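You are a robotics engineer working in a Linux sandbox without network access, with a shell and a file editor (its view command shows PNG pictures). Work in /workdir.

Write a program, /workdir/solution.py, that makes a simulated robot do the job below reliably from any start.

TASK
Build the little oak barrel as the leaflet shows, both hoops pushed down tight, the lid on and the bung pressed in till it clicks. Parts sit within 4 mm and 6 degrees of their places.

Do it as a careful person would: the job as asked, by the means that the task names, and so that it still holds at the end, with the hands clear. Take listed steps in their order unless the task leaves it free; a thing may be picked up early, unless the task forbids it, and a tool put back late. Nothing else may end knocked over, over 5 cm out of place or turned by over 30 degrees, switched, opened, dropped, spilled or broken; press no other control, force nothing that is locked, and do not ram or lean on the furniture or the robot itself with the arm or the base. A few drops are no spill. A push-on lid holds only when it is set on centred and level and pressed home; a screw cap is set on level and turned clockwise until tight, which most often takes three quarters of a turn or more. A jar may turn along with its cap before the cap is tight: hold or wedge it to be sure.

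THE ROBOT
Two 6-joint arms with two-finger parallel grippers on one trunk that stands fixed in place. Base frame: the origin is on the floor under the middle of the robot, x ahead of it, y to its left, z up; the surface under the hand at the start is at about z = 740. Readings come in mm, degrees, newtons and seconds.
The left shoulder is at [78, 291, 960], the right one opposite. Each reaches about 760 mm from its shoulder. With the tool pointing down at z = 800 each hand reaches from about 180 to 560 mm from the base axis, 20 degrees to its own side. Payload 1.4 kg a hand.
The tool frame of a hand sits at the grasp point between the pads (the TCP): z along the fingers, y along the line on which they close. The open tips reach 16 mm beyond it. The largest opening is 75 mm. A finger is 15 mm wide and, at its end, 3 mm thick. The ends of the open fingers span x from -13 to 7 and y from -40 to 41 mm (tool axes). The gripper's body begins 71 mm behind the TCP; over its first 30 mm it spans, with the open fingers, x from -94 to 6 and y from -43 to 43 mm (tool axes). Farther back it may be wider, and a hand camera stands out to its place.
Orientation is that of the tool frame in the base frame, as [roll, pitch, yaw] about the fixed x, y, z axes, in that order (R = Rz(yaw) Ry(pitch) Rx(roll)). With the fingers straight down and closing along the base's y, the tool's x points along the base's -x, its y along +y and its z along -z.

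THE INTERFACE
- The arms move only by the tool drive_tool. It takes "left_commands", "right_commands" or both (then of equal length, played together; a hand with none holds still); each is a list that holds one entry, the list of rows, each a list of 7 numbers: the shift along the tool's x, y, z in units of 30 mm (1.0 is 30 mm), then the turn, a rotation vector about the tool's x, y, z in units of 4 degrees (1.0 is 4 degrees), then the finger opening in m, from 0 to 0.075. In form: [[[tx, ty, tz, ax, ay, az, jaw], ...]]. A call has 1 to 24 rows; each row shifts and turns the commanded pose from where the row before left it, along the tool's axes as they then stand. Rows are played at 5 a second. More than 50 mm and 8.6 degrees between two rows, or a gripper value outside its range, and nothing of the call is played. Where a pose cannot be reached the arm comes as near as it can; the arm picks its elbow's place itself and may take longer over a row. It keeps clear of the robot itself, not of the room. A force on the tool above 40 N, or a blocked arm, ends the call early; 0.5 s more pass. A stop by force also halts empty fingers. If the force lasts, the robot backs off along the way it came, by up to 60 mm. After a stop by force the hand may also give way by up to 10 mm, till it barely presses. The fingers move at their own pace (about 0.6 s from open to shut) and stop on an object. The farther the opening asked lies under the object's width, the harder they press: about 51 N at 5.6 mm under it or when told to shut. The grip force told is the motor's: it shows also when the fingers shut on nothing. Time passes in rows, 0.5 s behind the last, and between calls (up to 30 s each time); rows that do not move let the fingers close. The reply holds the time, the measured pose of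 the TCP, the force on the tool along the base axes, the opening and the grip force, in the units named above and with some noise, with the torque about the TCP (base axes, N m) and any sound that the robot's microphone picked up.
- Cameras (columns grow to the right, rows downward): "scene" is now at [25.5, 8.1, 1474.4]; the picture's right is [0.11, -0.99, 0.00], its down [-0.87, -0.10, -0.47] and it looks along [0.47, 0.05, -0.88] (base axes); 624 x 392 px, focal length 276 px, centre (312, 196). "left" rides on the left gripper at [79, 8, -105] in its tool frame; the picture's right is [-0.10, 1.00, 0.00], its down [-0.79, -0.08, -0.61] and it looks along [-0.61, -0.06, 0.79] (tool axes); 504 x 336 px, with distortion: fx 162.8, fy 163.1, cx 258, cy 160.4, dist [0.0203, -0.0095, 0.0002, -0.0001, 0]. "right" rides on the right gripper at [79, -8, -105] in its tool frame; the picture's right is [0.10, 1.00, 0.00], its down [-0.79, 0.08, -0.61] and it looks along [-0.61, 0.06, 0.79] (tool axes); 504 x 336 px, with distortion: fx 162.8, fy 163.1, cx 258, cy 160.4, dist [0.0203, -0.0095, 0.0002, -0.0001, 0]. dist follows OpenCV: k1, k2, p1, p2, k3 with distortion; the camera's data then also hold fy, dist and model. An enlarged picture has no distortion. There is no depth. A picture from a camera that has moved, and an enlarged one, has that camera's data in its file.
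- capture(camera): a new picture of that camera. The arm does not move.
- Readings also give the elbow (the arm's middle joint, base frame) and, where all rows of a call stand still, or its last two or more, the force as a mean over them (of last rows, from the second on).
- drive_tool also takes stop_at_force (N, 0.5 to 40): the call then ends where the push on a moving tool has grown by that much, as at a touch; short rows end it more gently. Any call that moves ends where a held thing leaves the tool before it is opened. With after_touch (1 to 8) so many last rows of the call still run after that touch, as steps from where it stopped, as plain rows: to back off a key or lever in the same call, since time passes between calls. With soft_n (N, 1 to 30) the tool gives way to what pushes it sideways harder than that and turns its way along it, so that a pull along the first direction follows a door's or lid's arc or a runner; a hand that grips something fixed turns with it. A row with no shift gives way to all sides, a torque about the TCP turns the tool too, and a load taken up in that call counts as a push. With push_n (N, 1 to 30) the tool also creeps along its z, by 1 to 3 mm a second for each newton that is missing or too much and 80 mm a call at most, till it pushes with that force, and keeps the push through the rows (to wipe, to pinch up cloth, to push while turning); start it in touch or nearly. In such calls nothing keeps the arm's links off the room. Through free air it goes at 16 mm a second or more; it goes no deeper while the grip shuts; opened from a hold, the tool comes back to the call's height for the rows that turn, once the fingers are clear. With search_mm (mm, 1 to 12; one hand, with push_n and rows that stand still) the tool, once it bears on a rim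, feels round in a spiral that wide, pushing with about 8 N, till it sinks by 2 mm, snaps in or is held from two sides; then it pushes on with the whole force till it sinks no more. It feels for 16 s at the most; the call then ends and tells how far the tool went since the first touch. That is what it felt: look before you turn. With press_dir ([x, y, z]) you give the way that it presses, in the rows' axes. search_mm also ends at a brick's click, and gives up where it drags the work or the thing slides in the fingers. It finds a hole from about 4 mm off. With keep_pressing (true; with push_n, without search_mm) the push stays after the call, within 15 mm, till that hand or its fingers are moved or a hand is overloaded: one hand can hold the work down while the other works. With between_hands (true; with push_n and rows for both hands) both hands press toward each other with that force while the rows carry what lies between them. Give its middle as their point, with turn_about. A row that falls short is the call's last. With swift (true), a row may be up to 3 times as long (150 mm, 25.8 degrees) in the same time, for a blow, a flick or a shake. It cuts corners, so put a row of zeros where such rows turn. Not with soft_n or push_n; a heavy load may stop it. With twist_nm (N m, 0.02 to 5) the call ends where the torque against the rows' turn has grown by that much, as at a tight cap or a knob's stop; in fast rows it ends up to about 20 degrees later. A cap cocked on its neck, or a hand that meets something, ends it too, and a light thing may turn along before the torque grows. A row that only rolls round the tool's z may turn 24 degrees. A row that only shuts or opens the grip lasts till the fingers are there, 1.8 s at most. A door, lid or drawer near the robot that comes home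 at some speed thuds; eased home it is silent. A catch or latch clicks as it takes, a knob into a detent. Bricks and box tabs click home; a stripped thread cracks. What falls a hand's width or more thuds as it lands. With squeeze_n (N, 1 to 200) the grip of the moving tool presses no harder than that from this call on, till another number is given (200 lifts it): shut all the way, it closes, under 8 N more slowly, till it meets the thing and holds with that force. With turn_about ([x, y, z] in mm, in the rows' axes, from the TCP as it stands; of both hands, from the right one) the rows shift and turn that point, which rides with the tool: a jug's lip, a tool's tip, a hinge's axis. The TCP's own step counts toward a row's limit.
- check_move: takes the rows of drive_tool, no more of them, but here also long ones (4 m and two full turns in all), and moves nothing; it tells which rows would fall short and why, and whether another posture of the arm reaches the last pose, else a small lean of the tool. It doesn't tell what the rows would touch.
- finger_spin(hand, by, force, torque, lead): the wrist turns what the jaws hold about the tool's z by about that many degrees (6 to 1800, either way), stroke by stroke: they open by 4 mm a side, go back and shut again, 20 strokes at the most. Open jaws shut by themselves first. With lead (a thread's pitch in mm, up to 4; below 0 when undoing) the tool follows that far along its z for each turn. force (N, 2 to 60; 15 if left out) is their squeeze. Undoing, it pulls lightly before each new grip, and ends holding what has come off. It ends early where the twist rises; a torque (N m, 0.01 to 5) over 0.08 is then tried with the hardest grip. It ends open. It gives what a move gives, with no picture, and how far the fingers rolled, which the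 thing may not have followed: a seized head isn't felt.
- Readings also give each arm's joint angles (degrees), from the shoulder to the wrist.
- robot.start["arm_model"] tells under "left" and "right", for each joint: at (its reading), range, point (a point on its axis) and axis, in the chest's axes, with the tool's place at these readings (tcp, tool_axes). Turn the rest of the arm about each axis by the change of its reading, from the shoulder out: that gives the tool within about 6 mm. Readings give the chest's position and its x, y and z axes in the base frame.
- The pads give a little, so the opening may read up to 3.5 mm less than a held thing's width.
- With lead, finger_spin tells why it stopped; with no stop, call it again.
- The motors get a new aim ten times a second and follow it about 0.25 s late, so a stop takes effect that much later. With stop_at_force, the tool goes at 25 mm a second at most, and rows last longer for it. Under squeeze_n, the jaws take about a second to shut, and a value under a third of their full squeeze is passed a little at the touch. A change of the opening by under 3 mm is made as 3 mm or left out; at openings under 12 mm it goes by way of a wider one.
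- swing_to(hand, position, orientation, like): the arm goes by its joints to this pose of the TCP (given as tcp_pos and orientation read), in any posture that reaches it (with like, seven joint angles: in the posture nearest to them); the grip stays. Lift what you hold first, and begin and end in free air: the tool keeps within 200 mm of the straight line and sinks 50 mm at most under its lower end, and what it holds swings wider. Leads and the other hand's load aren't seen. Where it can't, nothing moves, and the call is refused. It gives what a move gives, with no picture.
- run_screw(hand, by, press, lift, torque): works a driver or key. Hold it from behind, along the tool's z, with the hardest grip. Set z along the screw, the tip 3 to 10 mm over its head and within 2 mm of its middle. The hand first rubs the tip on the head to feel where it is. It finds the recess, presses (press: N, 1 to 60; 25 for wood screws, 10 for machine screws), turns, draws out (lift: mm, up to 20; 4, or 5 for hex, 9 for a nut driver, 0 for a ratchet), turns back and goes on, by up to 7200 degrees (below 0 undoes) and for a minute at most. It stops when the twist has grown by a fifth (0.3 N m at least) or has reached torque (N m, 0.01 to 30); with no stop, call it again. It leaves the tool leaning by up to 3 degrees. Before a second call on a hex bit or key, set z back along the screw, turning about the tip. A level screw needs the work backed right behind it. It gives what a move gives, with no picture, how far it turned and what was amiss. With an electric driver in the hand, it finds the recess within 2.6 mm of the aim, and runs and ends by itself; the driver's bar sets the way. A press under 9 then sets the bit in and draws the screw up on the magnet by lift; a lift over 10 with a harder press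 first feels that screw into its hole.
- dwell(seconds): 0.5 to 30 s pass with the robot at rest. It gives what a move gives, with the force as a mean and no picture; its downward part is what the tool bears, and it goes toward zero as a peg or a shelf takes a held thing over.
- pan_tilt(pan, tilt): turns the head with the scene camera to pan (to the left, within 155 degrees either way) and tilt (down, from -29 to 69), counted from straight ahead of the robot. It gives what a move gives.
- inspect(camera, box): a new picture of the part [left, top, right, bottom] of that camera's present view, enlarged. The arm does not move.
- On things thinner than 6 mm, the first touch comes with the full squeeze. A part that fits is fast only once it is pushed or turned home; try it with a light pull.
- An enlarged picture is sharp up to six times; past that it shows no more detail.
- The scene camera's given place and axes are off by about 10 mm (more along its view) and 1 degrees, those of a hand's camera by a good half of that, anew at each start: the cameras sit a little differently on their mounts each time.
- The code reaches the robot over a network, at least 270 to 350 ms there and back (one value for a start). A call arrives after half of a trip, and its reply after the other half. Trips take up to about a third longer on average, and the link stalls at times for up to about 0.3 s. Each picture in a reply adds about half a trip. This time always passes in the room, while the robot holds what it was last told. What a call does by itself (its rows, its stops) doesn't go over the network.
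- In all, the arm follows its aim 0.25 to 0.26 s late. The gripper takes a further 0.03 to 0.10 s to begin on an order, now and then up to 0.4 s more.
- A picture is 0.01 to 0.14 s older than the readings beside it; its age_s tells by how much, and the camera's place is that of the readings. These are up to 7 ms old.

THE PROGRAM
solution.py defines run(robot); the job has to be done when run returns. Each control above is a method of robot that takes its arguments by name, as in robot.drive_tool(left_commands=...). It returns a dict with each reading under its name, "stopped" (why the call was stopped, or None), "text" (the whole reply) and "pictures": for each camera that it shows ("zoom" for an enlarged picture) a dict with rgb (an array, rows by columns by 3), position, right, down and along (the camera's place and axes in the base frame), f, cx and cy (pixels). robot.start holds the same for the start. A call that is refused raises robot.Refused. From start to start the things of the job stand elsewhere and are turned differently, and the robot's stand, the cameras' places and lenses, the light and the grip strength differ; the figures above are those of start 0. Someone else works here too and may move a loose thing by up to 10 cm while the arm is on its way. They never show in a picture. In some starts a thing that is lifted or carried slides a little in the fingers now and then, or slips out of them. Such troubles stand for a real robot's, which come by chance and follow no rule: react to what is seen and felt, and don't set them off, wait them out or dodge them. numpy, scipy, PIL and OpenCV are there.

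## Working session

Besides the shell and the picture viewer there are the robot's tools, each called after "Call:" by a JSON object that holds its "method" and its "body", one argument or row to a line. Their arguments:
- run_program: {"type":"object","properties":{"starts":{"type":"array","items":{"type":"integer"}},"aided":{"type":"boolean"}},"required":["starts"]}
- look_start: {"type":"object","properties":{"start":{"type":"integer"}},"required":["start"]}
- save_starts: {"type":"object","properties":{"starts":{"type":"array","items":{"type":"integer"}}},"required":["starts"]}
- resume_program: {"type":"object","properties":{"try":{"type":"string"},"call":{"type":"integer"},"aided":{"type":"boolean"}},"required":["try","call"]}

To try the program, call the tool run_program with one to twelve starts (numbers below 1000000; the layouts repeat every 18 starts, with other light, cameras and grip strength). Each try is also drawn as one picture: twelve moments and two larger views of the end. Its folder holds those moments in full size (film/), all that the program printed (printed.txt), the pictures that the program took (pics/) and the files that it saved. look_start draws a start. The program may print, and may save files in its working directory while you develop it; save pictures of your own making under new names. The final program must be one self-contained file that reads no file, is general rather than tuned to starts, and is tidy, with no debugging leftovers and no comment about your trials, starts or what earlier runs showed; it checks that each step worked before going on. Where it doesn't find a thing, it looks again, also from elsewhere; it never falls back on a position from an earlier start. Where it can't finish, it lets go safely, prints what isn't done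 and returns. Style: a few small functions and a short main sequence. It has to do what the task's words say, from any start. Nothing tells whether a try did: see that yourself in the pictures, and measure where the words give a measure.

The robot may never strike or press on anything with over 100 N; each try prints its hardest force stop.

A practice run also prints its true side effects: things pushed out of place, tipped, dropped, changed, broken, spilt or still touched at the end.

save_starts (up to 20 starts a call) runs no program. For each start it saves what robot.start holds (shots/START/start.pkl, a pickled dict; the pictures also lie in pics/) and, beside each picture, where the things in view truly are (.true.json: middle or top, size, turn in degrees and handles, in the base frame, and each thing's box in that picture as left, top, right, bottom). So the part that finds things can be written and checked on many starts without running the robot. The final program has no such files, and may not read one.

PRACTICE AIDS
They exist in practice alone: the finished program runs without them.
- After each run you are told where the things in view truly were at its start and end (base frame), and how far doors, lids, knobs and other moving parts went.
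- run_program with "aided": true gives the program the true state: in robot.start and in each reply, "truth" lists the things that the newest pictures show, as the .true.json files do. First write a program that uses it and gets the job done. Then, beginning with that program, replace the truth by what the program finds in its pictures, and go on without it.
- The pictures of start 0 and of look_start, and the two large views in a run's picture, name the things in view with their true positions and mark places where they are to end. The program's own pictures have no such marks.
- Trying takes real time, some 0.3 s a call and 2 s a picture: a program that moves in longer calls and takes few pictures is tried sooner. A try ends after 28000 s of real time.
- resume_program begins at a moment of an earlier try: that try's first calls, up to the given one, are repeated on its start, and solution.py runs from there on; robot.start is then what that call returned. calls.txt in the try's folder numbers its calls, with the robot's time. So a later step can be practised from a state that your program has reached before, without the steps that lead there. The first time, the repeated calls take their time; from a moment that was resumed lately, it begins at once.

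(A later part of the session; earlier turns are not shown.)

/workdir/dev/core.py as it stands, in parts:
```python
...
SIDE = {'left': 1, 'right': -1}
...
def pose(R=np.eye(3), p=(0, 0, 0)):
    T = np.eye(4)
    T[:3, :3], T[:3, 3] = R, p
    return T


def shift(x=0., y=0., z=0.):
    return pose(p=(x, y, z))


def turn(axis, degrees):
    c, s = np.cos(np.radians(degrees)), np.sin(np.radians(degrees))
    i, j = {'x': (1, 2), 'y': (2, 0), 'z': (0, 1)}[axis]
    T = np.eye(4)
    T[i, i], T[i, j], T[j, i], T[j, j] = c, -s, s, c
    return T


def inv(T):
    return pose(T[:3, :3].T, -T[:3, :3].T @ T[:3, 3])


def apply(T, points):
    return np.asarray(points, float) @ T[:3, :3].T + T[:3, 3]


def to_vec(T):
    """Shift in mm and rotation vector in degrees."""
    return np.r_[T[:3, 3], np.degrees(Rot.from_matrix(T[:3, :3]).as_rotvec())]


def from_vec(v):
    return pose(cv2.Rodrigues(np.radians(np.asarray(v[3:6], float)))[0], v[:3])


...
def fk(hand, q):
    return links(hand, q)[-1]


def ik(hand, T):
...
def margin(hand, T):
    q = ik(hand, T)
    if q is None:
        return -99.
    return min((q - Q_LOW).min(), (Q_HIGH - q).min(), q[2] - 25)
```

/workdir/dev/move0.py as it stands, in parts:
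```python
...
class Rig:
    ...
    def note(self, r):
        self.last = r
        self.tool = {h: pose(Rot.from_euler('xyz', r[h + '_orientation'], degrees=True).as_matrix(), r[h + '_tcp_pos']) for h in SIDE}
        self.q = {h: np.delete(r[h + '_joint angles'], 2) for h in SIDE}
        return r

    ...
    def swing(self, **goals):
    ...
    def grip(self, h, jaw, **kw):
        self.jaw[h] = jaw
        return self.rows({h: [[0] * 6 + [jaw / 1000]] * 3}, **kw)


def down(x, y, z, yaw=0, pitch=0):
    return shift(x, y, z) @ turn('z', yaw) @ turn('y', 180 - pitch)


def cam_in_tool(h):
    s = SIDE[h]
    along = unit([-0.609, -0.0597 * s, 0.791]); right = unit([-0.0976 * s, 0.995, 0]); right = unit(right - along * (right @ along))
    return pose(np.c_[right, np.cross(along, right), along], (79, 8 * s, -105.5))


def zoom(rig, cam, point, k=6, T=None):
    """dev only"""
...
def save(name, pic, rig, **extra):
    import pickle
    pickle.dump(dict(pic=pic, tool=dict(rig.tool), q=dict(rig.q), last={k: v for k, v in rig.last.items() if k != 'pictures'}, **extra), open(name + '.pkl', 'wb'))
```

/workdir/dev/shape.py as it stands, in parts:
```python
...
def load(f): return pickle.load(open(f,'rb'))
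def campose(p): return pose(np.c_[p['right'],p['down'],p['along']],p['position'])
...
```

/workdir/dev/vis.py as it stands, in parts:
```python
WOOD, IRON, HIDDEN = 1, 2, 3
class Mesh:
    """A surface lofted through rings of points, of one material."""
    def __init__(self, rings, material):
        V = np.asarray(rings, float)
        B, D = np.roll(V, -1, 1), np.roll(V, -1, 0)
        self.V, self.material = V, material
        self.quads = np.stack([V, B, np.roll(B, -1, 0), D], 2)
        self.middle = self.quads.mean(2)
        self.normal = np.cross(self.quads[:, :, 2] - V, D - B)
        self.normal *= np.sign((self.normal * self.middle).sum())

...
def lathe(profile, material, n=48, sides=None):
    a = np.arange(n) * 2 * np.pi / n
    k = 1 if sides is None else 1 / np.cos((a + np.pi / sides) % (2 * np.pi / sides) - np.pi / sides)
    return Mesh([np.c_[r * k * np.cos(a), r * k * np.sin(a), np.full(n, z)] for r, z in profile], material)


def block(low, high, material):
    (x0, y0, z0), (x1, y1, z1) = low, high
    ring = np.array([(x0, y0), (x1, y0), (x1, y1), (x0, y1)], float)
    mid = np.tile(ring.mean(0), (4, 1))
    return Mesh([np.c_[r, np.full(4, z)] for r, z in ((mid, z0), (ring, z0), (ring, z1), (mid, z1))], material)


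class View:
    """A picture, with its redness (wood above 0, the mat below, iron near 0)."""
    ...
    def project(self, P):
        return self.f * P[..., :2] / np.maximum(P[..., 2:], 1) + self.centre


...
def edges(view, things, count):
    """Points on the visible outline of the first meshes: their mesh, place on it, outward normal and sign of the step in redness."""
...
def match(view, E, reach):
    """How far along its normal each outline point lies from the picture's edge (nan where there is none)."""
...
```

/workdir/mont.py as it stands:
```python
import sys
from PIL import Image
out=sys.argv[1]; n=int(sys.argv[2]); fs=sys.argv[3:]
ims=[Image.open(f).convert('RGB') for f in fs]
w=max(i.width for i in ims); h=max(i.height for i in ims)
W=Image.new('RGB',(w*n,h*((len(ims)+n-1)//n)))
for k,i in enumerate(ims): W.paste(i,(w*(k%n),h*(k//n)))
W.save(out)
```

View /workdir/pics/a.png

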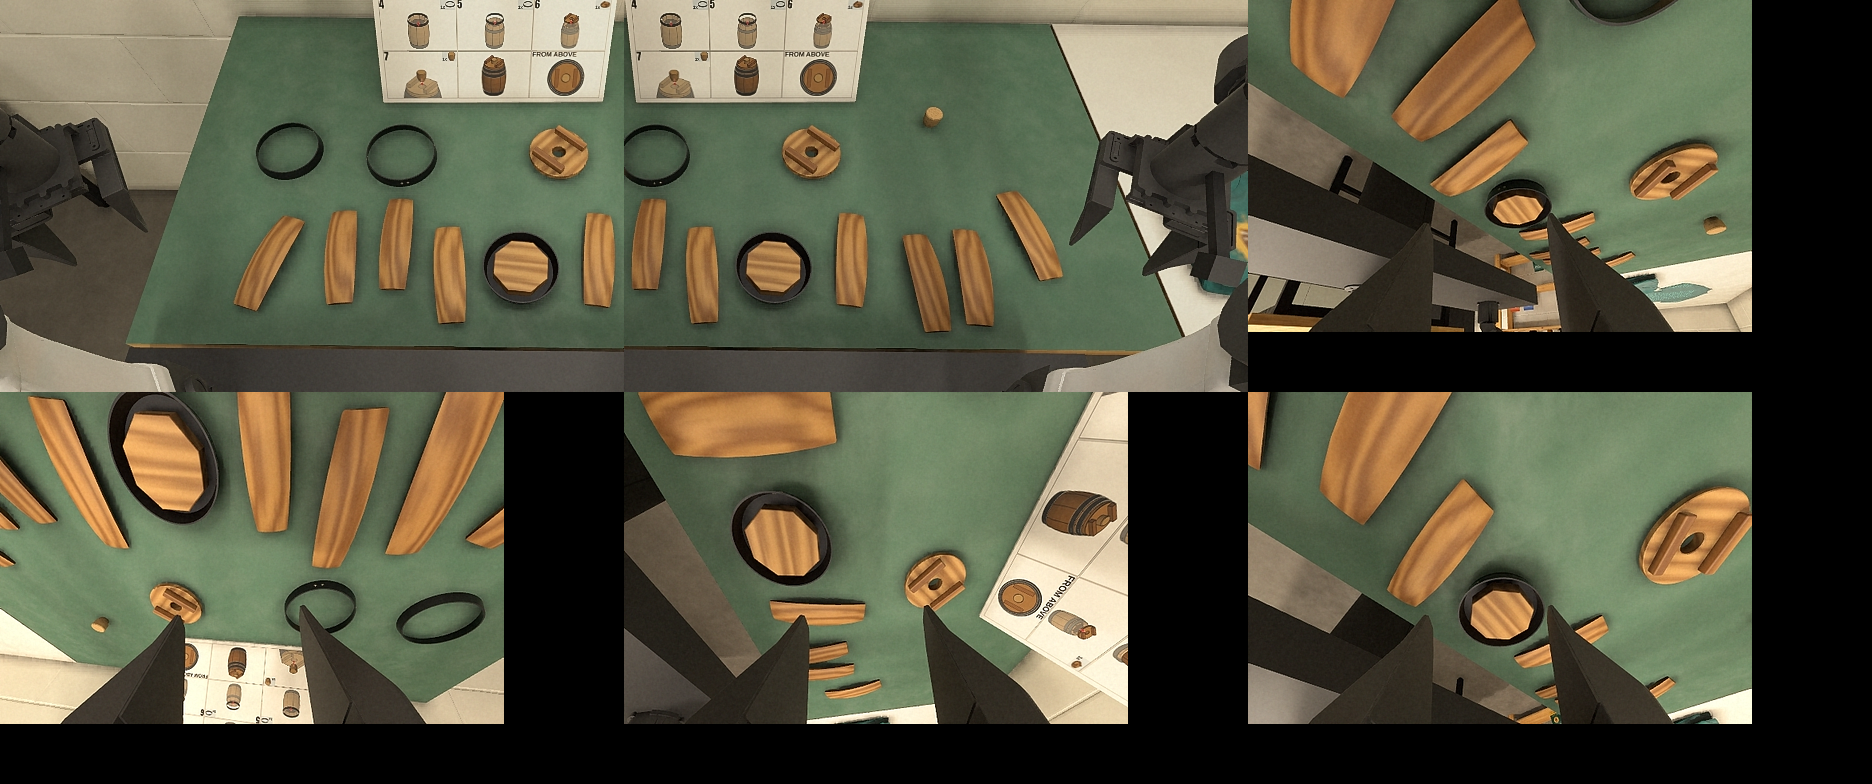

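```bash
cd /workdir; cat > dev/parts.py <<'E'

def stave_radius(z):
    return 64 - 12 * (z / 80) ** 2


def stave_mesh():
    a = np.radians(np.linspace(-22.5, 22.5, 7))
    rings = []
    for z in np.linspace(-80, 80, 17):
        r = stave_radius(z)
        inner = (r - 10.5) * np.array([(1, np.tan(a[-1])), (1, -np.tan(a[-1]))])
        rings.append(np.c_[np.r_[r * np.c_[np.cos(a), np.sin(a)], inner] - (53, 0), np.full(9, z)])
    return Mesh([0 * rings[0] + rings[0].mean(0), *rings, 0 * rings[0] + rings[-1].mean(0)], WOOD)


SHAPES = {
    'stave': [stave_mesh()],
    'foot': [lathe([(0, 0), (54, 0), (60, 25), (58.5, 25), (53.5, 6), (0, 6)], IRON), lathe([(0, 7), (42, 7), (41.7, 25.4), (0, 25.4)], WOOD, sides=8)],
    'large hoop': [lathe([(62.2, 0), (64, 0), (61.3, 16.5), (59.5, 16.5)], IRON)],
    'small hoop': [lathe([(58.2, 0), (60, 0), (55.9, 16.3), (54.1, 16.3)], IRON)],
    'lid': [lathe([(12, 0), (39, 0), (40, 7), (52, 7), (52, 15.4), (12, 15.4)], WOOD),
            *(block((s * 32.2 - 5.3, -31.4, 15.4), (s * 32.2 + 5.3, 31.4, 29.6), WOOD) for s in (1, -1))],
    'bung': [lathe([(0, 0), (10, 0), (11.4, 2), (11.5, 11), (14.5, 11), (15.3, 28), (13.3, 30), (0, 30)], WOOD, 32)],
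}


def fit(scenes, spread, reaches, start=None):
    """Finds the x that lays the outlines of scenes(x) on the pictures.

    scenes(x) lists (view, things sought, things that only hide them), each thing a (kind, pose in the camera's frame).
    spread is the expected size of each part of x. Returns x, its covariance and the share of the outline that was found.
    """
    def meshes(things):
        return [(m, T) for kind, T in things for m in SHAPES[kind]]

    def offsets(x, found):
        out = []
        for (view, sought, _), (E, d) in zip(scenes(x), found):
            T = np.array([T for _, T in meshes(sought)])[E[:, 0].astype(int)]
            uv = view.project(np.einsum('nij,nj->ni', T[:, :3, :3], E[:, 1:4]) + T[:, :3, 3])
            out.append(((uv - E[:, 4:6]) * E[:, 6:8]).sum(1) - d)
        return np.concatenate(out)

    prior = np.linalg.inv(spread) if np.ndim(spread) == 2 else np.diag(np.asarray(spread, float) ** -2)
    x = np.zeros(len(prior)) if start is None else np.array(start, float)
    for reach in reaches:
        found, total = [], 0
        for view, sought, hiding in scenes(x):
            E = edges(view, meshes(sought + hiding), len(meshes(sought)))
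            d = match(view, E, reach) if len(E) else np.zeros(0)
            found.append((E[np.isfinite(d)], d[np.isfinite(d)]))
            total += len(E)
        r = offsets(x, found)
        J = np.array([offsets(x + e * .02, found) - r for e in np.eye(len(x))]).T.reshape(len(r), len(x)) / .02
        step, noise = np.zeros(len(x)), max(reach / 2.5, 1.2)
        for scale in np.geomspace(reach, max(reach / 8, .4), 8):
            w = 1 / (1 + ((r + J @ step) / scale) ** 2) ** 2 / noise ** 2
            H = J.T @ (J * w[:, None]) + prior
            step = -np.linalg.solve(H, J.T @ (w * r) + prior @ x)
        x = x + step
    return x, np.linalg.inv(H), (np.abs(r + J @ step) < 1).sum() / max(total, 1)
E
python3 - <<'E'
s=open('/workdir/dev/vis.py').read()
s=s.replace("self.normal *= np.sign((self.normal * self.middle).sum())","self.normal *= np.sign((self.normal * (self.middle - V.mean((0, 1)))).sum())")
open('/workdir/dev/vis.py','w').write(s)
E
cat > dev/c1.py <<'E'
exec(open('dev/shape.py').read()); exec(open('dev/parts.py').read())
np.set_printoptions(precision=2,suppress=True,linewidth=160)
import time
D='runs/006_start4/'
def lying(x,y,yaw): return shift(x,y,751.3)@turn('z',yaw)@turn('y',-90)
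W=[('stave',lying(*p)) for p in[(338,-186,0),(300,-300,0),(310,-375,0),(384,-485,5),(309,51,4),(362,138,0),(338,224,5),(327,335,-19.5)]]
W+=[('foot',shift(315,-60,740)@turn('z',85)),('large hoop',shift(534,145,740)),('small hoop',shift(541,346,740)),('lid',shift(538,-135,740)@turn('z',-42)),('bung',shift(617,-365,740))]
ps=[load(D+n+'.pkl')['pic'] for n in('sceneL','sceneR')]; vs=[View(p) for p in ps]; C=campose(ps[0])
def move(T,v): return shift(*T[:3,3])@shift(v[0],v[1])@turn('z',v[2])@shift(*-T[:3,3])@T
def sc(x):
    Ci=inv(C@from_vec(x[:6])); th=[(k,Ci@move(T,x[6+3*i:9+3*i])) for i,(k,T) in enumerate(W)]
    return [(v,th,[]) for v in vs]
t=time.time()
x,cov,sh=fit(sc,[10,10,10,1,1,1]+[.4,.4,8]*8+[.4,.4,.4]*5,(15,10,8,6,4,3,3)); print(time.time()-t,x[:6],sh); print(x[6:].reshape(-1,3).T)
W=[(k,move(T,x[6+3*i:9+3*i])) for i,(k,T) in enumerate(W)]
out={}
ims=[]
for h in SIDE:
    corr=np.eye(4)
    for f in sorted(glob.glob(D+h+'*.pkl')):
        d=load(f); v=View(d['pic']); C=campose(d['pic'])
        def sc(x):
            Ci=inv(C@corr@from_vec(x)); return [(v,[(k,Ci@T) for k,T in W],[])]
        best=None
        for rs in((25,20,15,10,6,4,3,3),(40,30,25,20,15,10,6,4,3,3),(10,8,6,4,3,3)):
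            x,cov,sh=fit(sc,[6,6,6,3,3,3],rs)
            if best is None or sh>best[2]: best=x,cov,sh
            if sh>.65: break
        x,cov,sh=best
        Ct=C@corr@from_vec(x); 
        out[f[len(D):-4]]=dict(C=Ct,Cr=C,q=d['q'][h],tool=d['tool'][h],sh=sh,cov=cov)
        print(f[len(D):-4],to_vec(inv(C)@Ct),round(sh,2),d['q'][h].round())
pickle.dump((W,out),open('dev/cal4.pkl','wb'))
E
python3 dev/c1.py
```

```text
0.4325544834136963 [-6.34  8.07  3.77  0.14  0.32 -0.61] 0.9042669584245077
[[ 0.11 -0.05  0.02  0.03 -0.02  0.08  0.07 -0.22 -0.76  0.18  0.13  0.38  0.07]
 [ 0.05  0.36 -0.04 -0.15 -0.21  0.02 -0.15  0.27 -0.08  0.29  0.14 -0.51 -0.01]
 [-7.    3.4  -3.9   5.99  0.44 -0.31 -0.01  2.62 -0.02  0.   -0.   -0.01  0.  ]]
left00 [-0.02 -1.96 10.26 -0.48  2.72 -1.41] 0.68 [  24.   28.   82.   76.   66. -100.]
left01 [ 5.36  0.99 11.51  1.15  1.98 -1.73] 0.77 [37. 14. 93. 54. 91. 37.]
left02 [ 1.73 -4.87 11.92  0.41  1.57 -2.27] 0.68 [ 48.  45.  46.  76.  90. -38.]
left03 [-1.42 -4.18 14.21 -0.4   1.87 -1.88] 0.54 [ 46.  32.  81.  64.  85. -82.]
left04 [ 4.35  1.56 11.47  1.55  2.03 -1.59] 0.77 [ 28. -10. 132.  59. 111.  86.]
left04a [ 4.23  2.07 12.53  1.55  2.28 -1.76] 0.75 [ 28. -10. 131.  60. 111.  87.]
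left04b [ 4.18  1.48 11.57  1.51  2.06 -1.66] 0.77 [ 29. -10. 131.  61. 112.  89.]
left05 [ 6.04 -1.24 11.76  1.27  1.85 -1.74] 0.66 [ 46.  29.  87.  46. 101.  24.]
left06 [ 1.51 -2.94 10.24 -0.62  1.77 -2.18] 0.68 [  1.  -0. 113.  54.  87. -33.]
left07 [ 2.74 -3.06 10.99  0.8   1.7  -1.92] 0.62 [ 53.  18. 104.  50.  87.   5.]
left08 [ 4.42 -0.42 12.57  0.82  1.59 -2.42] 0.76 [ 28.  31.  94.  59. 105.  26.]
left09 [ 3.65  4.23 13.02  1.24  2.37 -1.2 ] 0.74 [ 22.  21. 102.  48.  94. 112.]
left09a [ 3.    5.44 13.88  1.27  2.49 -1.39] 0.74 [ 22.  21. 102.  49.  93. 112.]
left09b [ 3.38  4.88 12.86  1.26  2.37 -1.31] 0.74 [ 23.  21. 101.  49.  94. 113.]
left10 [ 3.78 -1.66 12.79 -0.89  1.69 -1.78] 0.59 [  6.  18.  98.  68.  70. -46.]
left11 [ 5.16 -0.56 11.38  1.24  1.69 -1.61] 0.82 [ 40.  -1. 139.  20. 117.  35.]
left12 [ 4.05 -1.   11.32 -0.06  1.42 -2.36] 0.65 [  7.   1. 133.  36.  90.  -6.]
left13 [ 4.25 -2.1   9.83  1.13  1.77 -1.53] 0.8 [ 54.  -1. 120.  35.  97.  22.]
left14 [ 5.38 -0.58 10.83  0.84  2.17 -1.25] 0.66 [ 47.   1. 116.  46.  84.  66.]
left14a [ 5.59  0.28 11.73  0.77  2.37 -1.5 ] 0.66 [ 47.   2. 115.  46.  84.  66.]
left14b [ 5.44 -0.35 10.97  0.86  2.24 -1.31] 0.65 [ 48.   1. 115.  46.  84.  67.]
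left15 [ 6.21  0.57 11.35  1.    2.28 -1.32] 0.6 [ 52.   4. 127.  27.  92.  59.]
left16 [ 2.72 -2.19 12.89  0.05  1.46 -2.51] 0.72 [ 24.  14. 117.  51. 107.  -6.]
left17 [ 0.2  -2.18 11.12 -0.58  2.09 -1.55] 0.56 [ 15.  12. 120.  31.  78. -82.]
left18 [ 3.28  1.84 13.82  1.26  2.6  -1.29] 0.77 [ 25.   4. 132.  33. 119.  98.]
left19 [ 2.79 -5.23 13.38 -1.27  2.44 -1.55] 0.72 [  22.   26.  101.   70.   96. -100.]
left19a [ 2.27 -5.81 13.41 -1.32  2.46 -1.62] 0.72 [  21.   26.  102.   71.   96. -101.]
left19b [ 2.39 -4.88 13.52 -1.22  2.45 -1.42] 0.72 [  22.   26.  101.   71.   96. -101.]
left20 [ 4.18 -1.   10.46  0.61  1.69 -2.12] 0.79 [ 25.  -5. 122.  51.  92.  24.]
left21 [ 0.68 -4.04 10.81 -0.65  2.38 -1.77] 0.68 [ 26.  30.  69.  82.  80. -90.]
left22 [ 1.41 -2.05  7.99  1.    0.85 -1.83] 0.74 [ 65.   6. 129.   6.  92. -24.]
left23 [-1.36 -3.86 15.08  0.04  1.08 -2.03] 0.63 [ 64.  25.  87.  56. 102. -56.]
left24 [ 1.95 -2.57 12.16 -0.61  1.98 -1.77] 0.79 [ 22.   5. 104.  73.  76. -40.]
left24a [ 2.02 -2.6  11.82 -0.67  2.05 -1.89] 0.8 [ 22.   6. 105.  73.  76. -39.]
left24b [ 1.43 -2.08 12.41 -0.61  1.91 -1.72] 0.79 [ 22.   5. 105.  73.  76. -39.]
left25 [ 4.38 -0.98 11.11  1.22  2.06 -1.5 ] 0.67 [ 50.  10. 107.  53. 100.  54.]
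left26 [ 2.83  0.29 11.8   1.37  1.95 -1.96] 0.8 [ 39.  13. 109.  71. 110.  76.]
left27 [ 4.56  0.73 10.98  1.16  2.01 -1.57] 0.8 [ 35.  -6. 126.  50.  98.  68.]
left28 [ 3.45  0.32 10.24  0.52  1.7  -2.  ] 0.6 [ 32.  11. 109.  56.  72.  14.]
left29 [ 1.53 -0.05  7.71 -0.42  2.07 -1.81] 0.71 [ 14.  20. 106.  42.  55. -43.]
left29a [ 1.97 -0.44  7.4  -0.43  2.11 -1.87] 0.71 [ 14.  20. 106.  42.  54. -43.]
left29b [ 1.2  -0.    8.55 -0.39  1.95 -1.76] 0.69 [ 14.  20. 106.  42.  55. -43.]
right00 [-2.48 -9.93  6.68 -3.15  0.47 -2.65] 0.71 [ 36.  25.  81.  77.  97. 109.]
right01 [-8.62 -1.65 -2.14  3.88 -0.79 -1.95] 0.83 [ 44.  -1. 109.  48.  66. -14.]
right02 [-9.88  1.13 -1.08  3.34  0.51 -2.01] 0.6 [ 30.  21.  96.  56.  88. -24.]
right03 [-3.66 -1.79  3.6   2.89  0.63 -0.87] 0.77 [ -9. -13. 128.  42.  67. -24.]
right04 [-10.44  -2.92   2.9    1.76  -1.08  -3.28] 0.55 [ 36.  -7. 139.  26.  82.  21.]
right04a [-10.78  -2.92   2.92   1.74  -1.19  -3.26] 0.55 [ 37.  -6. 138.  26.  83.  21.]
right04b [-10.03  -2.95   2.84   1.74  -1.03  -3.43] 0.54 [ 36.  -6. 138.  26.  83.  21.]
right05 [-11.43  -0.3   -1.22   1.99   2.95   0.8 ] 0.69 [  14.   27.   89.   79.   62. -101.]
right06 [-9.78  2.27  2.24  2.05  2.57 -0.65] 0.62 [ -7.  -2. 132.  54.  81. -75.]
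right07 [-2.15 -7.68 -0.69 -0.89 -0.04 -3.42] 0.73 [ -5.   5. 130.  38. 113.  81.]
right08 [-3.27 -2.87  7.    1.73  2.23  0.82] 0.64 [-27. -18. 144.  37.  59. -75.]
right09 [-0.89 -3.27  2.64 -1.21 -0.12 -3.37] 0.95 [ 12.  17.  90.  78. 112.  75.]
right09a [-0.4  -3.22  2.68 -1.17 -0.16 -3.41] 0.95 [ 12.  17.  90.  78. 112.  74.]
right09b [-0.6  -3.67  1.57 -1.33  0.12 -3.46] 0.96 [ 12.  17.  90.  79. 113.  76.]
right10 [-8.5  -4.59  8.   -1.21 -1.21 -4.24] 0.62 [ 61.  28.  90.  68. 107.  56.]
right11 [-3.8  -6.96  7.84 -2.64  0.36 -3.46] 0.73 [ 46.  14.  96.  72. 113.  93.]
right12 [-3.97  1.77  1.54  1.64  0.   -3.44] 0.89 [ 12.  19. 100.  52. 108.  17.]
right13 [-8.69 -4.9   6.96 -0.88 -0.8  -4.02] 0.76 [ 44.  -5. 122.  53. 106.  59.]
right14 [-5.76  0.45  2.38  3.07  0.55 -1.14] 0.61 [  2.  -5. 131.  38.  66. -26.]
right14a [-6.4  -0.06  2.05  3.06  0.38 -0.95] 0.6 [  2.  -5. 131.  39.  66. -26.]
right14b [-5.72  0.43  2.83  3.13  0.62 -1.1 ] 0.62 [  2.  -5. 131.  39.  66. -26.]
right15 [-6.56  3.87  1.59  3.    1.36 -1.14] 0.59 [ -4.  -3. 128.  55.  76. -40.]
right16 [-8.78 -3.75  3.68  1.31 -1.19 -3.93] 0.76 [44. 22. 93. 47. 88. 32.]
right17 [-1.18 -3.12  3.25  2.72  0.25 -1.04] 0.81 [-15. -17. 141.  28.  72. -14.]
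right18 [-4.42 -5.31  4.91 -0.42 -0.68 -3.83] 0.86 [ 25.   9. 100.  57. 102.  58.]
right19 [-3.29 -6.4   7.18 -2.4   0.11 -2.89] 0.73 [ 30.  24.  84.  70. 100. 103.]
right19a [-3.56 -6.37  6.92 -2.33  0.03 -2.92] 0.74 [ 30.  23.  85.  70. 100. 103.]
right19b [-4.19 -7.33  5.71 -2.36  0.32 -3.08] 0.72 [ 30.  23.  85.  69. 100. 103.]
right20 [-4.02  2.83  3.57  3.01  1.13 -0.48] 0.81 [-14.  23.  79.  77.  67. -40.]
right21 [-4.99 -2.86  3.44  0.53 -1.41 -3.2 ] 0.86 [ 19.  -6. 116.  66.  77.  37.]
right22 [-6.33 -2.37  4.84 -0.31 -0.6  -3.83] 0.82 [ 32.  -4. 122.  58. 112.  47.]
right23 [-9.97 -3.46  7.18 -0.56 -0.45 -4.29] 0.68 [ 48.   5. 129.  42. 122.  48.]
right24 [-3.95 -4.58  5.93 -1.38 -1.08 -3.72] 0.78 [34. 22. 91. 68. 90. 68.]
right24a [-4.34 -2.87  6.7  -1.26 -1.22 -3.47] 0.78 [34. 22. 90. 68. 90. 67.]
right24b [-4.12 -4.31  6.01 -1.36 -1.08 -3.72] 0.78 [34. 22. 90. 69. 90. 68.]
right25 [ 0.97 -2.34  2.52  2.16 -0.92 -2.35] 0.97 [-14.  12.  93.  65.  77.  20.]
right26 [-11.63   0.57  -0.23   1.71   2.82   0.58] 0.52 [  -4.   13.  114.   68.   68. -100.]
right27 [-10.57  -2.88   4.12   0.94  -0.73  -3.97] 0.66 [ 42.  -8. 130.  43. 104.  29.]
right28 [-12.56  -2.47   0.56   2.29   3.07  -0.64] 0.71 [ 19. -24. 134.  56.  93. -76.]
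right29 [ -0.65 -10.44   1.24  -2.18  -0.06  -2.7 ] 0.8 [ -6.   6. 131.  56.  81. 113.]
right29a [ 0.72 -9.5   1.47 -2.13 -0.31 -2.51] 0.78 [ -5.   6. 131.  56.  81. 114.]
right29b [  0.01 -10.5    1.21  -2.2   -0.15  -2.62] 0.77 [ -6.   6. 131.  55.  81. 114.]
```

```bash
cd /workdir; cat > dev/c2.py <<'E'
exec(open('dev/shape.py').read())
np.set_printoptions(precision=2,suppress=True,linewidth=160)
W,out=load('dev/cal4.pkl')
def chain(h,q,dl=np.zeros(8)):
    s=SIDE[h]
    a=shift(60,300*s,960)@turn('z',-s*q[0])@shift(20); b=a@turn('y',q[1]); c=b@shift(z=264+dl[0])@turn('y',q[2]); d=c@shift(-60,0,245+dl[1])@turn('y',q[3]); e=d@shift(z=74+dl[2])@turn('x',s*(90-q[4])); f=e@turn('z',-s*q[5])
    return a,b,c,d,e,f,f@shift(44,0,166.3)
def torques(h,q):
    a,b,c,d,e,f,t=chain(h,q)
    M=[(1.3,apply(b,(0,0,132))),(1.0,apply(c,(-55,0,120))),(.5,apply(d,(0,0,55))),(.4,apply(e,(0,0,10))),(.75,apply(f,(8,0,75)))]
    s=SIDE[h]; ax=[(b,1,1,0),(c,1,1,1),(d,1,1,2),(e,0,-s,3),(f,2,-s,4)]
    return np.r_[0,[sum(sg*F[:3,k]@np.cross((p-F[:3,3])/1000,[0,0,-9.8*m]) for m,p in M[i:]) for F,k,sg,i in ax]]
for h in SIDE:
    D=[v for k,v in out.items() if k.startswith(h)]
    for v in D:
        v['qq']=ik(h,v['tool']); v['tau']=torques(h,v['qq'])
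    print(h,'ik-q',np.abs([v['qq']-v['q'] for v in D]).max(0), 'mount',np.mean([to_vec(inv(cam_in_tool(h))@inv(v['tool'])@v['Cr']) for v in D],0),np.std([to_vec(inv(cam_in_tool(h))@inv(v['tool'])@v['Cr']) for v in D],0))
    for name,mask in [('off+mount',[1,1,0,0,0,0]),('+sag',[1,1,1,0,0,0]),('+play',[1,1,1,1,0,0]),('+base',[1,1,1,1,1,0]),('+gain',[1,1,1,1,1,1])]:
        m=np.repeat(mask,6)
        def res(x):
            p=(x*m).reshape(6,6)
            r=[to_vec(inv(shift(60,300*SIDE[h],960)@from_vec(p[4])@shift(-60,-300*SIDE[h],-960)@fk(h,v['qq']+p[0]+p[2]*v['tau']+p[3]*np.tanh(v['tau']/.15)+p[5]*(v['qq']-[20,10,110,50,90,0])/100)@cam_in_tool(h)@from_vec(p[1]))@v['C'])*[1,1,1,5,5,5] for v in D]
            return np.r_[np.ravel(r),x/np.r_[[5]*6,[8,8,8,2,2,2],[2]*6,[1]*6,[3,3,3,1,1,1],[2]*6]*.5]
        o=least_squares(res,np.zeros(36)); r=o.fun[:-36].reshape(-1,6)/[1,1,1,5,5,5]
        print(name,'rms',r.std(0)); print('    ',*[p for p,k in zip(o.x.reshape(6,6),mask) if k])
E
python3 dev/c2.py
```

```text
left ik-q [0.08 0.09 0.14 0.12 0.1  0.14] mount [-0.38  0.03  0.07 -0.01 -0.09  0.01] [0.31 0.26 0.22 0.07 0.04 0.05]
off+mount rms [1.09 1.25 0.98 0.27 0.24 0.22]
     [-0.61 -0.11  0.56 -0.26 -1.08  1.15] [ 4.91  0.79 11.26  0.28  1.14 -0.15]
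+sag rms [0.8  1.12 0.87 0.21 0.18 0.16]
     [-0.62 -0.73 -0.63  0.12 -1.06  1.13] [ 4.84 -0.52 12.82  0.19  1.09 -0.16] [-0.    0.06  0.17  0.66  1.11  1.34]
+play rms [0.8  1.12 0.9  0.21 0.18 0.16]
     [-0.62 -0.72 -0.59  0.12 -1.06  1.14] [ 4.84 -0.53 12.82  0.2   1.1  -0.16] [0.   0.07 0.17 0.75 0.02 0.15] [-0.   -0.03 -0.02 -0.04  0.25  0.25]
+base rms [0.84 0.74 0.75 0.11 0.16 0.1 ]
     [-0.51  0.28  0.15  0.39 -1.53  1.27] [ 4.99 -0.08 12.41  0.24  1.1  -0.21] [ 0.    0.05 -0.07  0.5   0.61  0.2 ] [0.   0.01 0.01 0.07 0.16 0.33] [-0.35  1.79 -1.78  0.08 -0.91  0.02]
+gain rms [0.63 0.59 0.8  0.11 0.15 0.1 ]
     [-0.59  3.23 -2.05  0.18 -1.52  1.24] [ 4.9  -0.75 13.21  0.24  1.08 -0.21] [ 0.   -0.4   0.41  0.3   0.51  0.22] [-0.    0.13 -0.08  0.08  0.16  0.36] [-0.41  1.49  0.27  0.07 -0.92  0.02] [ 0.2   6.46  0.15 -0.14 -0.15  0.01]
right ik-q [0.1  0.09 0.13 0.11 0.11 0.15] mount [-0.16 -0.15 -0.24  0.01 -0.09  0.01] [0.56 0.32 0.42 0.07 0.06 0.05]
off+mount rms [3.04 2.3  2.71 0.39 0.23 0.3 ]
     [ 0.53  1.7  -2.04  2.56  2.16 -1.51] [-2.   -4.69  3.05  0.02 -0.07 -0.01]
+sag rms [2.79 1.82 2.3  0.37 0.25 0.31]
     [ 0.57  2.48 -4.79  2.35  2.13 -1.53] [-2.16 -3.98  2.96 -0.06 -0.19 -0.08] [-0.   -0.11  0.55  0.17 -0.64  2.04]
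+play rms [2.79 1.81 2.29 0.37 0.25 0.31]
     [ 0.57  2.38 -4.61  2.36  2.13 -1.52] [-2.15 -3.97  2.95 -0.06 -0.18 -0.08] [ 0.   -0.11  0.55 -0.08 -1.58  0.21] [-0.    0.09 -0.18  0.1   0.2   0.37]
+base rms [0.79 0.93 0.5  0.14 0.15 0.14]
     [ 0.98  0.81 -0.04  2.18  2.08 -1.06] [-1.61 -3.31  0.61  0.12 -0.11 -0.02] [-0.    0.02  0.08 -0.08  1.5   0.03] [-0.    0.03 -0.    0.2  -0.13  0.07] [11.52  0.36 -2.48  0.3  -1.39  0.04]
+gain rms [0.7  0.89 0.5  0.14 0.13 0.15]
     [ 0.97  2.61 -1.12  1.99  2.09 -1.11] [-1.73 -3.52  1.19  0.07 -0.1  -0.  ] [-0.   -0.25  0.33 -0.17 -0.29 -0.12] [ 0.    0.1  -0.04  0.2  -0.09 -0.19] [11.46  0.58 -1.02  0.3  -1.42  0.04] [ 0.12  3.86  0.01 -0.13 -1.58  0.11]
```

```bash
cd /workdir; cat > dev/c3.py <<'E'
src=open('dev/c2.py').read(); exec(src[:src.index('for h in SIDE')])
def steps(h,q):
    s=SIDE[h]
    return [shift(60,300*s,960),turn('z',-s*q[0]),shift(20)@turn('y',q[1]),shift(z=264)@turn('y',q[2]),shift(-60,0,245)@turn('y',q[3]),shift(z=74)@turn('x',s*(90-q[4])),turn('z',-s*q[5])@shift(0,0,0),shift(44,0,166.3)@cam_in_tool(h)]
for h in SIDE:
    D=[v for k,v in out.items() if k.startswith(h)]
    for v in D:
        v['qq']=ik(h,v['tool']); v['tau']=torques(h,v['qq']); v['st']=steps(h,v['qq'])
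    for name,t,a,sag in [('base only',.01,.01,.01),('full',2,.5,.01),('full+sag',2,.5,.5),('lin+sag',2,.01,.5)]:
        sig=np.array([[8,8,8,1,1,1],[t,t,t,a,a,2],[t,t,t,a,2,a],[t,t,t,a,2,a],[t,t,t,a,2,a],[t,t,t,2,a,a],[t,t,t,a,a,2],[6,6,10,1,1,1],[sag]*6])
        def res(x):
            p=x.reshape(9,6)*sig; r=[]; E=[from_vec(e) for e in p[:8]]
            for v in D:
                T=np.eye(4)
                st=steps(h,v['qq']+p[8]*v['tau']) if sag>.1 else v['st']
                for S,e in zip(st,E): T=T@S@e
                r.append(to_vec(inv(T)@v['C']))
            res.r=np.array(r)
            return np.r_[np.ravel(res.r/[.6,.6,.6,.12,.12,.12]),x]
        o=least_squares(res,np.zeros(54),max_nfev=6); res(o.x)
        print(h,name,'rms',res.r.std(0),'cost',round(o.cost))
        if name=='full+sag': print(o.x.reshape(9,6)*sig)
E
python3 dev/c3.py
```

```text
left base only rms [1.04 0.83 0.76 0.19 0.2  0.16] cost 288
left full rms [0.65 0.61 0.74 0.16 0.17 0.16] cost 207
left full+sag rms [0.61 0.56 0.72 0.1  0.15 0.1 ] cost 140
[[-1.53  2.04 -5.45  0.15 -0.95  0.16]
 [ 0.71  0.14 -0.34 -0.16  0.01  0.65]
 [-0.    0.14  0.48 -0.03  0.04 -0.1 ]
 [ 0.07  0.14 -0.74  0.11  0.05 -0.02]
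 [-1.09  0.14 -3.85  0.07  0.5   0.12]
 [-1.05 -0.92  0.41  1.28 -0.04 -0.09]
 [-0.31  0.5   0.43 -0.18 -0.02 -1.39]
 [ 4.67 -0.47 12.63  0.27  0.82 -0.13]
 [-0.    0.05 -0.02  0.44  1.22  0.2 ]]
left lin+sag rms [0.61 0.58 0.71 0.11 0.16 0.1 ] cost 147
right base only rms [0.94 0.95 0.61 0.17 0.16 0.14] cost 240
right full rms [0.76 0.88 0.49 0.17 0.15 0.14] cost 203
right full+sag rms [0.75 0.86 0.48 0.14 0.14 0.13] cost 179
[[11.17 -0.07 -4.56  0.31 -1.36  0.14]
 [ 1.01  0.33 -0.3  -0.13  0.06  0.56]
 [ 0.09  0.32 -0.03 -0.04  0.82 -0.04]
 [-0.3   0.32 -0.34 -0.09  0.39 -0.06]
 [ 0.28  0.32 -2.87  0.09  2.03 -0.15]
 [ 0.38  0.33  0.26  1.84  0.13 -0.06]
 [ 0.23 -0.23  0.25  0.02  0.01 -0.92]
 [-1.86 -3.23  0.96  0.11  0.05 -0.11]
 [ 0.    0.02 -0.01  0.36  0.87 -0.21]]
right lin+sag rms [0.74 0.88 0.5  0.14 0.15 0.13] cost 185
```

```bash
cd /workdir; cat > dev/e3.py <<'E'

def look(rig, h, target, dist, pitch, yaw, name, ks=(3,), off=15):
    T = down(0, 0, 0, yaw, pitch)
    ray = T[:3, :3] @ np.array([-np.sin(np.radians(off)), 0, np.cos(np.radians(off))])
    T[:3, 3] = np.array(target) - ray * dist - T[:3, :3] @ cam_in_tool(h)[:3, 3]
    if margin(h, T) < 1:
        print('no', name, ik(h, T)); return
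    rig.swing(**{h: T})
    for k in ks:
        save(f'{name}_{k}', zoom(rig, h, target, k), rig)


def run(robot):
    rig = Rig(robot)
    rig.swing(left=down(300, 380, 960), right=down(500, -280, 850, 0, 0))
    for g in (75, 40, 12, 0):
        rig.grip('right', g)
        save(f'own{g}', robot.inspect(camera='right', box=[140, 100, 380, 260])['pictures']['zoom'], rig)
    rig.grip('right', 75)
    T = down(430, -60, 850, 60, 80)
    for i, roll in enumerate((0, 45, 90, -90)):
        A = T @ shift(-44) @ turn('z', roll) @ shift(44)
        rig.swing(right=A)
        look(rig, 'left', apply(A, (-15, 0, -25)), 240, 10, -40, f'side{i}', (2.5,), off=15)
E
cat dev/core.py dev/move0.py dev/e3.py > solution.py
```

```text
(no output)
```

Call:
{"method": "run_program", "body": {
  "starts": [4]
}}

```text
start 4: the program ran to its end; ended at 29 s after 15 calls; force stops 0; side effects: none; picture: runs/007_start4/film.png
truly, at the start (base frame, mm): barrel foot middle [315.0, -60.0, 752.0], turned 85.0 degrees; oak stave middle [338.0, -186.0, 751.0], turned -159.0 degrees; oak stave middle [300.0, -300.0, 751.0], turned -148.0 degrees; oak stave middle [310.0, -375.0, 751.0], turned -177.0 degrees; oak stave middle [384.0, -485.0, 751.0], turned 165.0 degrees; oak stave middle [309.0, 51.0, 751.0], turned -148.0 degrees; oak stave middle [362.0, 138.0, 751.0], turned -148.0 degrees; oak stave middle [338.0, 224.0, 751.0], turned 126.0 degrees; oak stave middle [327.0, 335.0, 751.0], turned 147.0 degrees; large hoop middle [534.0, 145.0, 748.0], turned -170.0 degrees; small hoop middle [541.0, 346.0, 748.0], turned 26.0 degrees; barrel lid middle [538.0, -135.0, 755.0], turned -42.0 degrees; cork bung middle [617.0, -365.0, 755.0], turned -24.0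 degrees
truly, at the end (base frame, mm): barrel foot middle [315.0, -60.0, 752.0], turned 85.0 degrees; oak stave middle [338.0, -186.0, 751.0], turned -159.0 degrees; oak stave middle [300.0, -300.0, 751.0], turned -148.0 degrees; oak stave middle [310.0, -375.0, 751.0], turned -177.0 degrees; oak stave middle [309.0, 51.0, 751.0], turned -148.0 degrees; oak stave middle [362.0, 138.0, 751.0], turned -148.0 degrees; oak stave middle [338.0, 224.0, 751.0], turned 126.0 degrees; oak stave middle [327.0, 335.0, 751.0], turned 147.0 degrees; large hoop middle [534.0, 145.0, 748.0], turned -170.0 degrees; small hoop middle [541.0, 346.0, 748.0], turned 26.0 degrees; barrel lid middle [516.0, -101.0, 755.0], turned -29.0 degrees; cork bung middle [617.0, -365.0, 755.0], turned -24.0 degrees; barrel leaflet middle [757.0, -18.0, 873.0], turned -89.0 degrees
no side0 None
no side1 None
no side2 None
no side3 None
```

```bash
cd /workdir; d=$(ls -d runs/* | tail -1); echo $d; cat $d/printed.txt; python3 mont.py pics/a.png 3 $(ls $d/pics/*zoom*.png | head -9); python3 -c "
from PIL import Image
i=Image.open('/workdir/pics/a.png'); i.point(lambda v:int(255*(v/255)**.6)).save('/workdir/pics/a.png')"
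```

```text
runs/007_start4
no side0 None
no side1 None
no side2 None
no side3 None
```

View /workdir/pics/a.png

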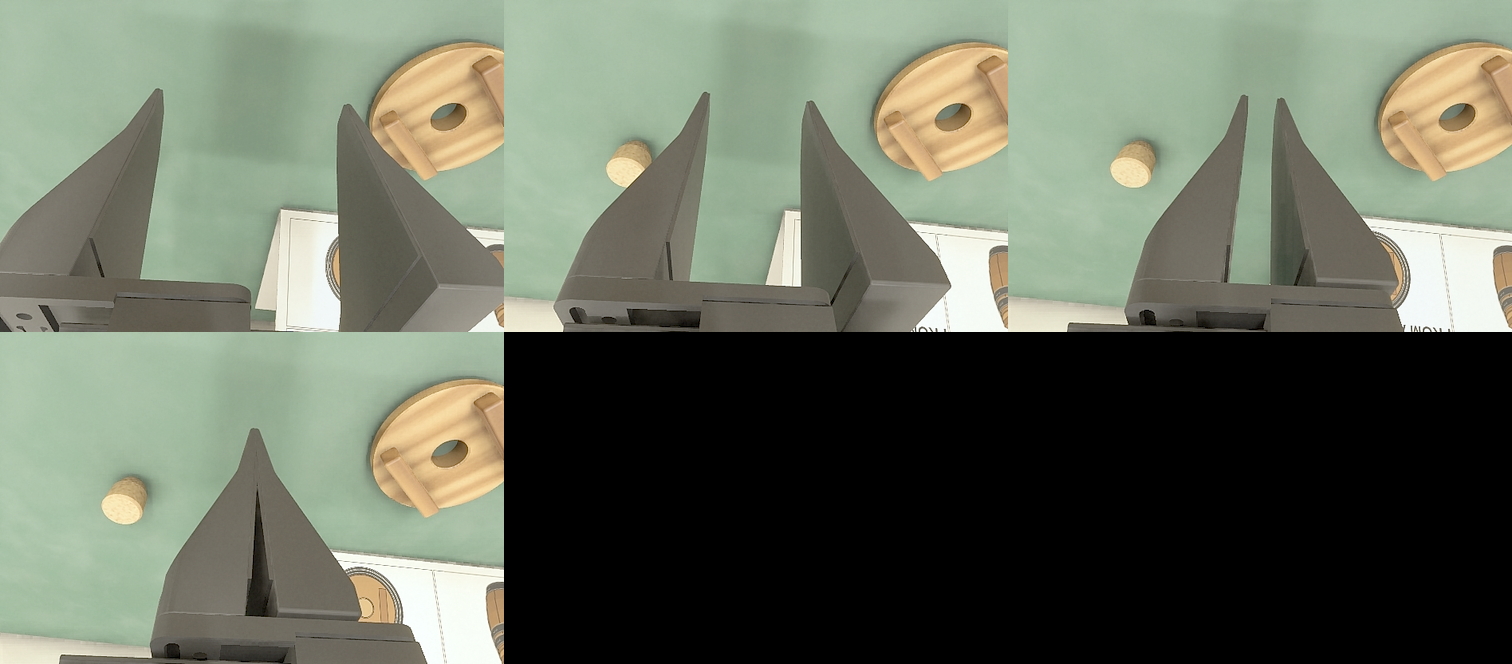

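View /workdir/runs/007_start4/film.png

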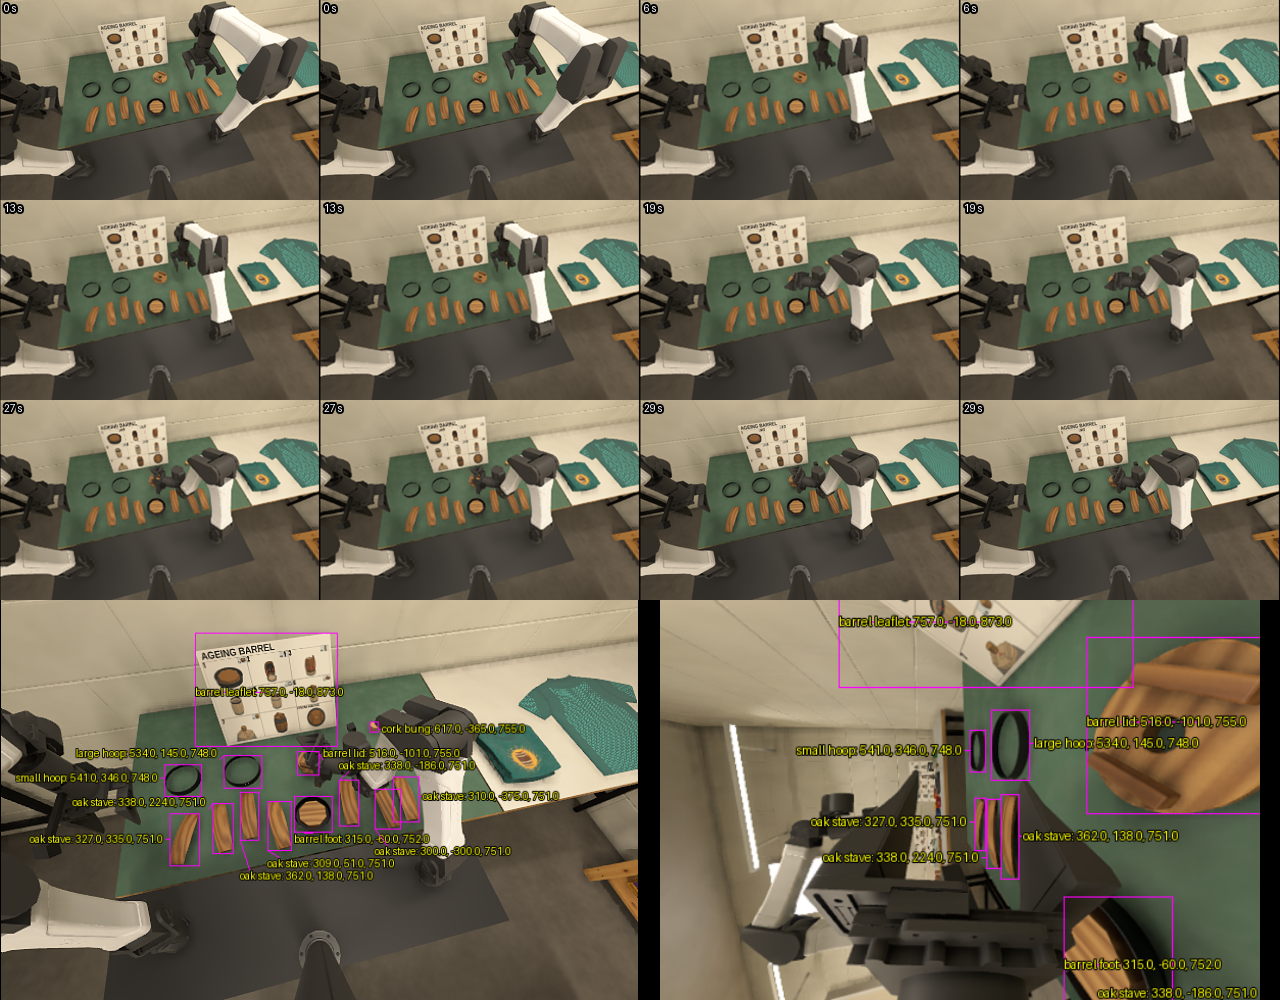

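```bash
cd /workdir; cat >> dev/move0.py <<'E'


def head_zoom(rig, point, k=6):
    p = rig.headpic
    C = pose(np.c_[p['right'], p['down'], p['along']], p['position'])
    c = apply(inv(C), point)
    u, v = p['cx'] + p['f'] * c[0] / c[2], p['cy'] + p['f'] * c[1] / c[2]
    w, h = 624 / k / 2, 392 / k / 2
    u, v = np.clip(u, w, 624 - w), np.clip(v, h, 392 - h)
    return rig.robot.inspect(camera='scene', box=[float(u - w), float(v - h), float(u + w), float(v + h)])['pictures']['zoom']
E
cat > dev/e3.py <<'E'

def run(robot):
    rig = Rig(robot)
    rig.swing(left=down(300, 380, 960), right=down(400, -280, 960, 0, 0))
    rig.note(robot.pan_tilt(pan=0, tilt=62))
    rig.headpic = robot.capture(camera='scene')['pictures']['scene']
    T = down(370, 90, 960, 70, 80)
    for i, roll in enumerate((0, 45, 90, 135, -45, -90)):
        A = T @ shift(-44) @ turn('z', roll) @ shift(44)
        if margin('right', A) < 1: print('no', roll, ik('right', A)); continue
        rig.swing(right=A)
        save(f'side{i}', head_zoom(rig, apply(A, (-15, 0, -40)), 4), rig)
E
cat dev/core.py dev/move0.py dev/e3.py > solution.py
```

```text
(no output)
```

Call:
{"method": "run_program", "body": {
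  "starts": [4]
}}

```text
start 4: the program ran to its end; ended at 23 s after 13 calls; force stops 0; side effects: none; picture: runs/008_start4/film.png
truly, at the start (base frame, mm): barrel foot middle [315.0, -60.0, 752.0], turned 85.0 degrees; oak stave middle [338.0, -186.0, 751.0], turned -159.0 degrees; oak stave middle [300.0, -300.0, 751.0], turned -148.0 degrees; oak stave middle [310.0, -375.0, 751.0], turned -177.0 degrees; oak stave middle [384.0, -485.0, 751.0], turned 165.0 degrees; oak stave middle [309.0, 51.0, 751.0], turned -148.0 degrees; oak stave middle [362.0, 138.0, 751.0], turned -148.0 degrees; oak stave middle [338.0, 224.0, 751.0], turned 126.0 degrees; oak stave middle [327.0, 335.0, 751.0], turned 147.0 degrees; large hoop middle [534.0, 145.0, 748.0], turned -170.0 degrees; small hoop middle [541.0, 346.0, 748.0], turned 26.0 degrees; barrel lid middle [538.0, -135.0, 755.0], turned -42.0 degrees; cork bung middle [617.0, -365.0, 755.0], turned -24.0 degrees
truly, at the end (base frame, mm): barrel foot middle [315.0, -60.0, 752.0], turned 85.0 degrees; oak stave middle [338.0, -186.0, 751.0], turned -159.0 degrees; oak stave middle [300.0, -300.0, 751.0], turned -148.0 degrees; oak stave middle [310.0, -375.0, 751.0], turned -177.0 degrees; oak stave middle [309.0, 51.0, 751.0], turned -148.0 degrees; oak stave middle [362.0, 138.0, 751.0], turned -148.0 degrees; oak stave middle [338.0, 224.0, 751.0], turned 126.0 degrees; oak stave middle [327.0, 335.0, 751.0], turned 147.0 degrees; large hoop middle [534.0, 145.0, 748.0], turned -170.0 degrees; small hoop middle [541.0, 346.0, 748.0], turned 26.0 degrees; barrel lid middle [538.0, -135.0, 755.0], turned -42.0 degrees; cork bung middle [617.0, -365.0, 755.0], turned -24.0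 degrees; barrel leaflet middle [757.0, -18.0, 873.0], turned -89.0 degrees
no 135 [ 43.47405435  15.8937929  129.44312987 -44.18837107  63.90772274
 130.04621224]
```

```bash
cd /workdir; d=$(ls -d runs/* | tail -1); echo $d; cat $d/printed.txt; python3 mont.py pics/a.png 3 $(ls $d/pics/*zoom*.png | head -9); python3 -c "
from PIL import Image
i=Image.open('/workdir/pics/a.png'); i.point(lambda v:int(255*(v/255)**.6)).save('/workdir/pics/a.png')"
```

```text
runs/008_start4
no 135 [ 43.47405435  15.8937929  129.44312987 -44.18837107  63.90772274
 130.04621224]
```

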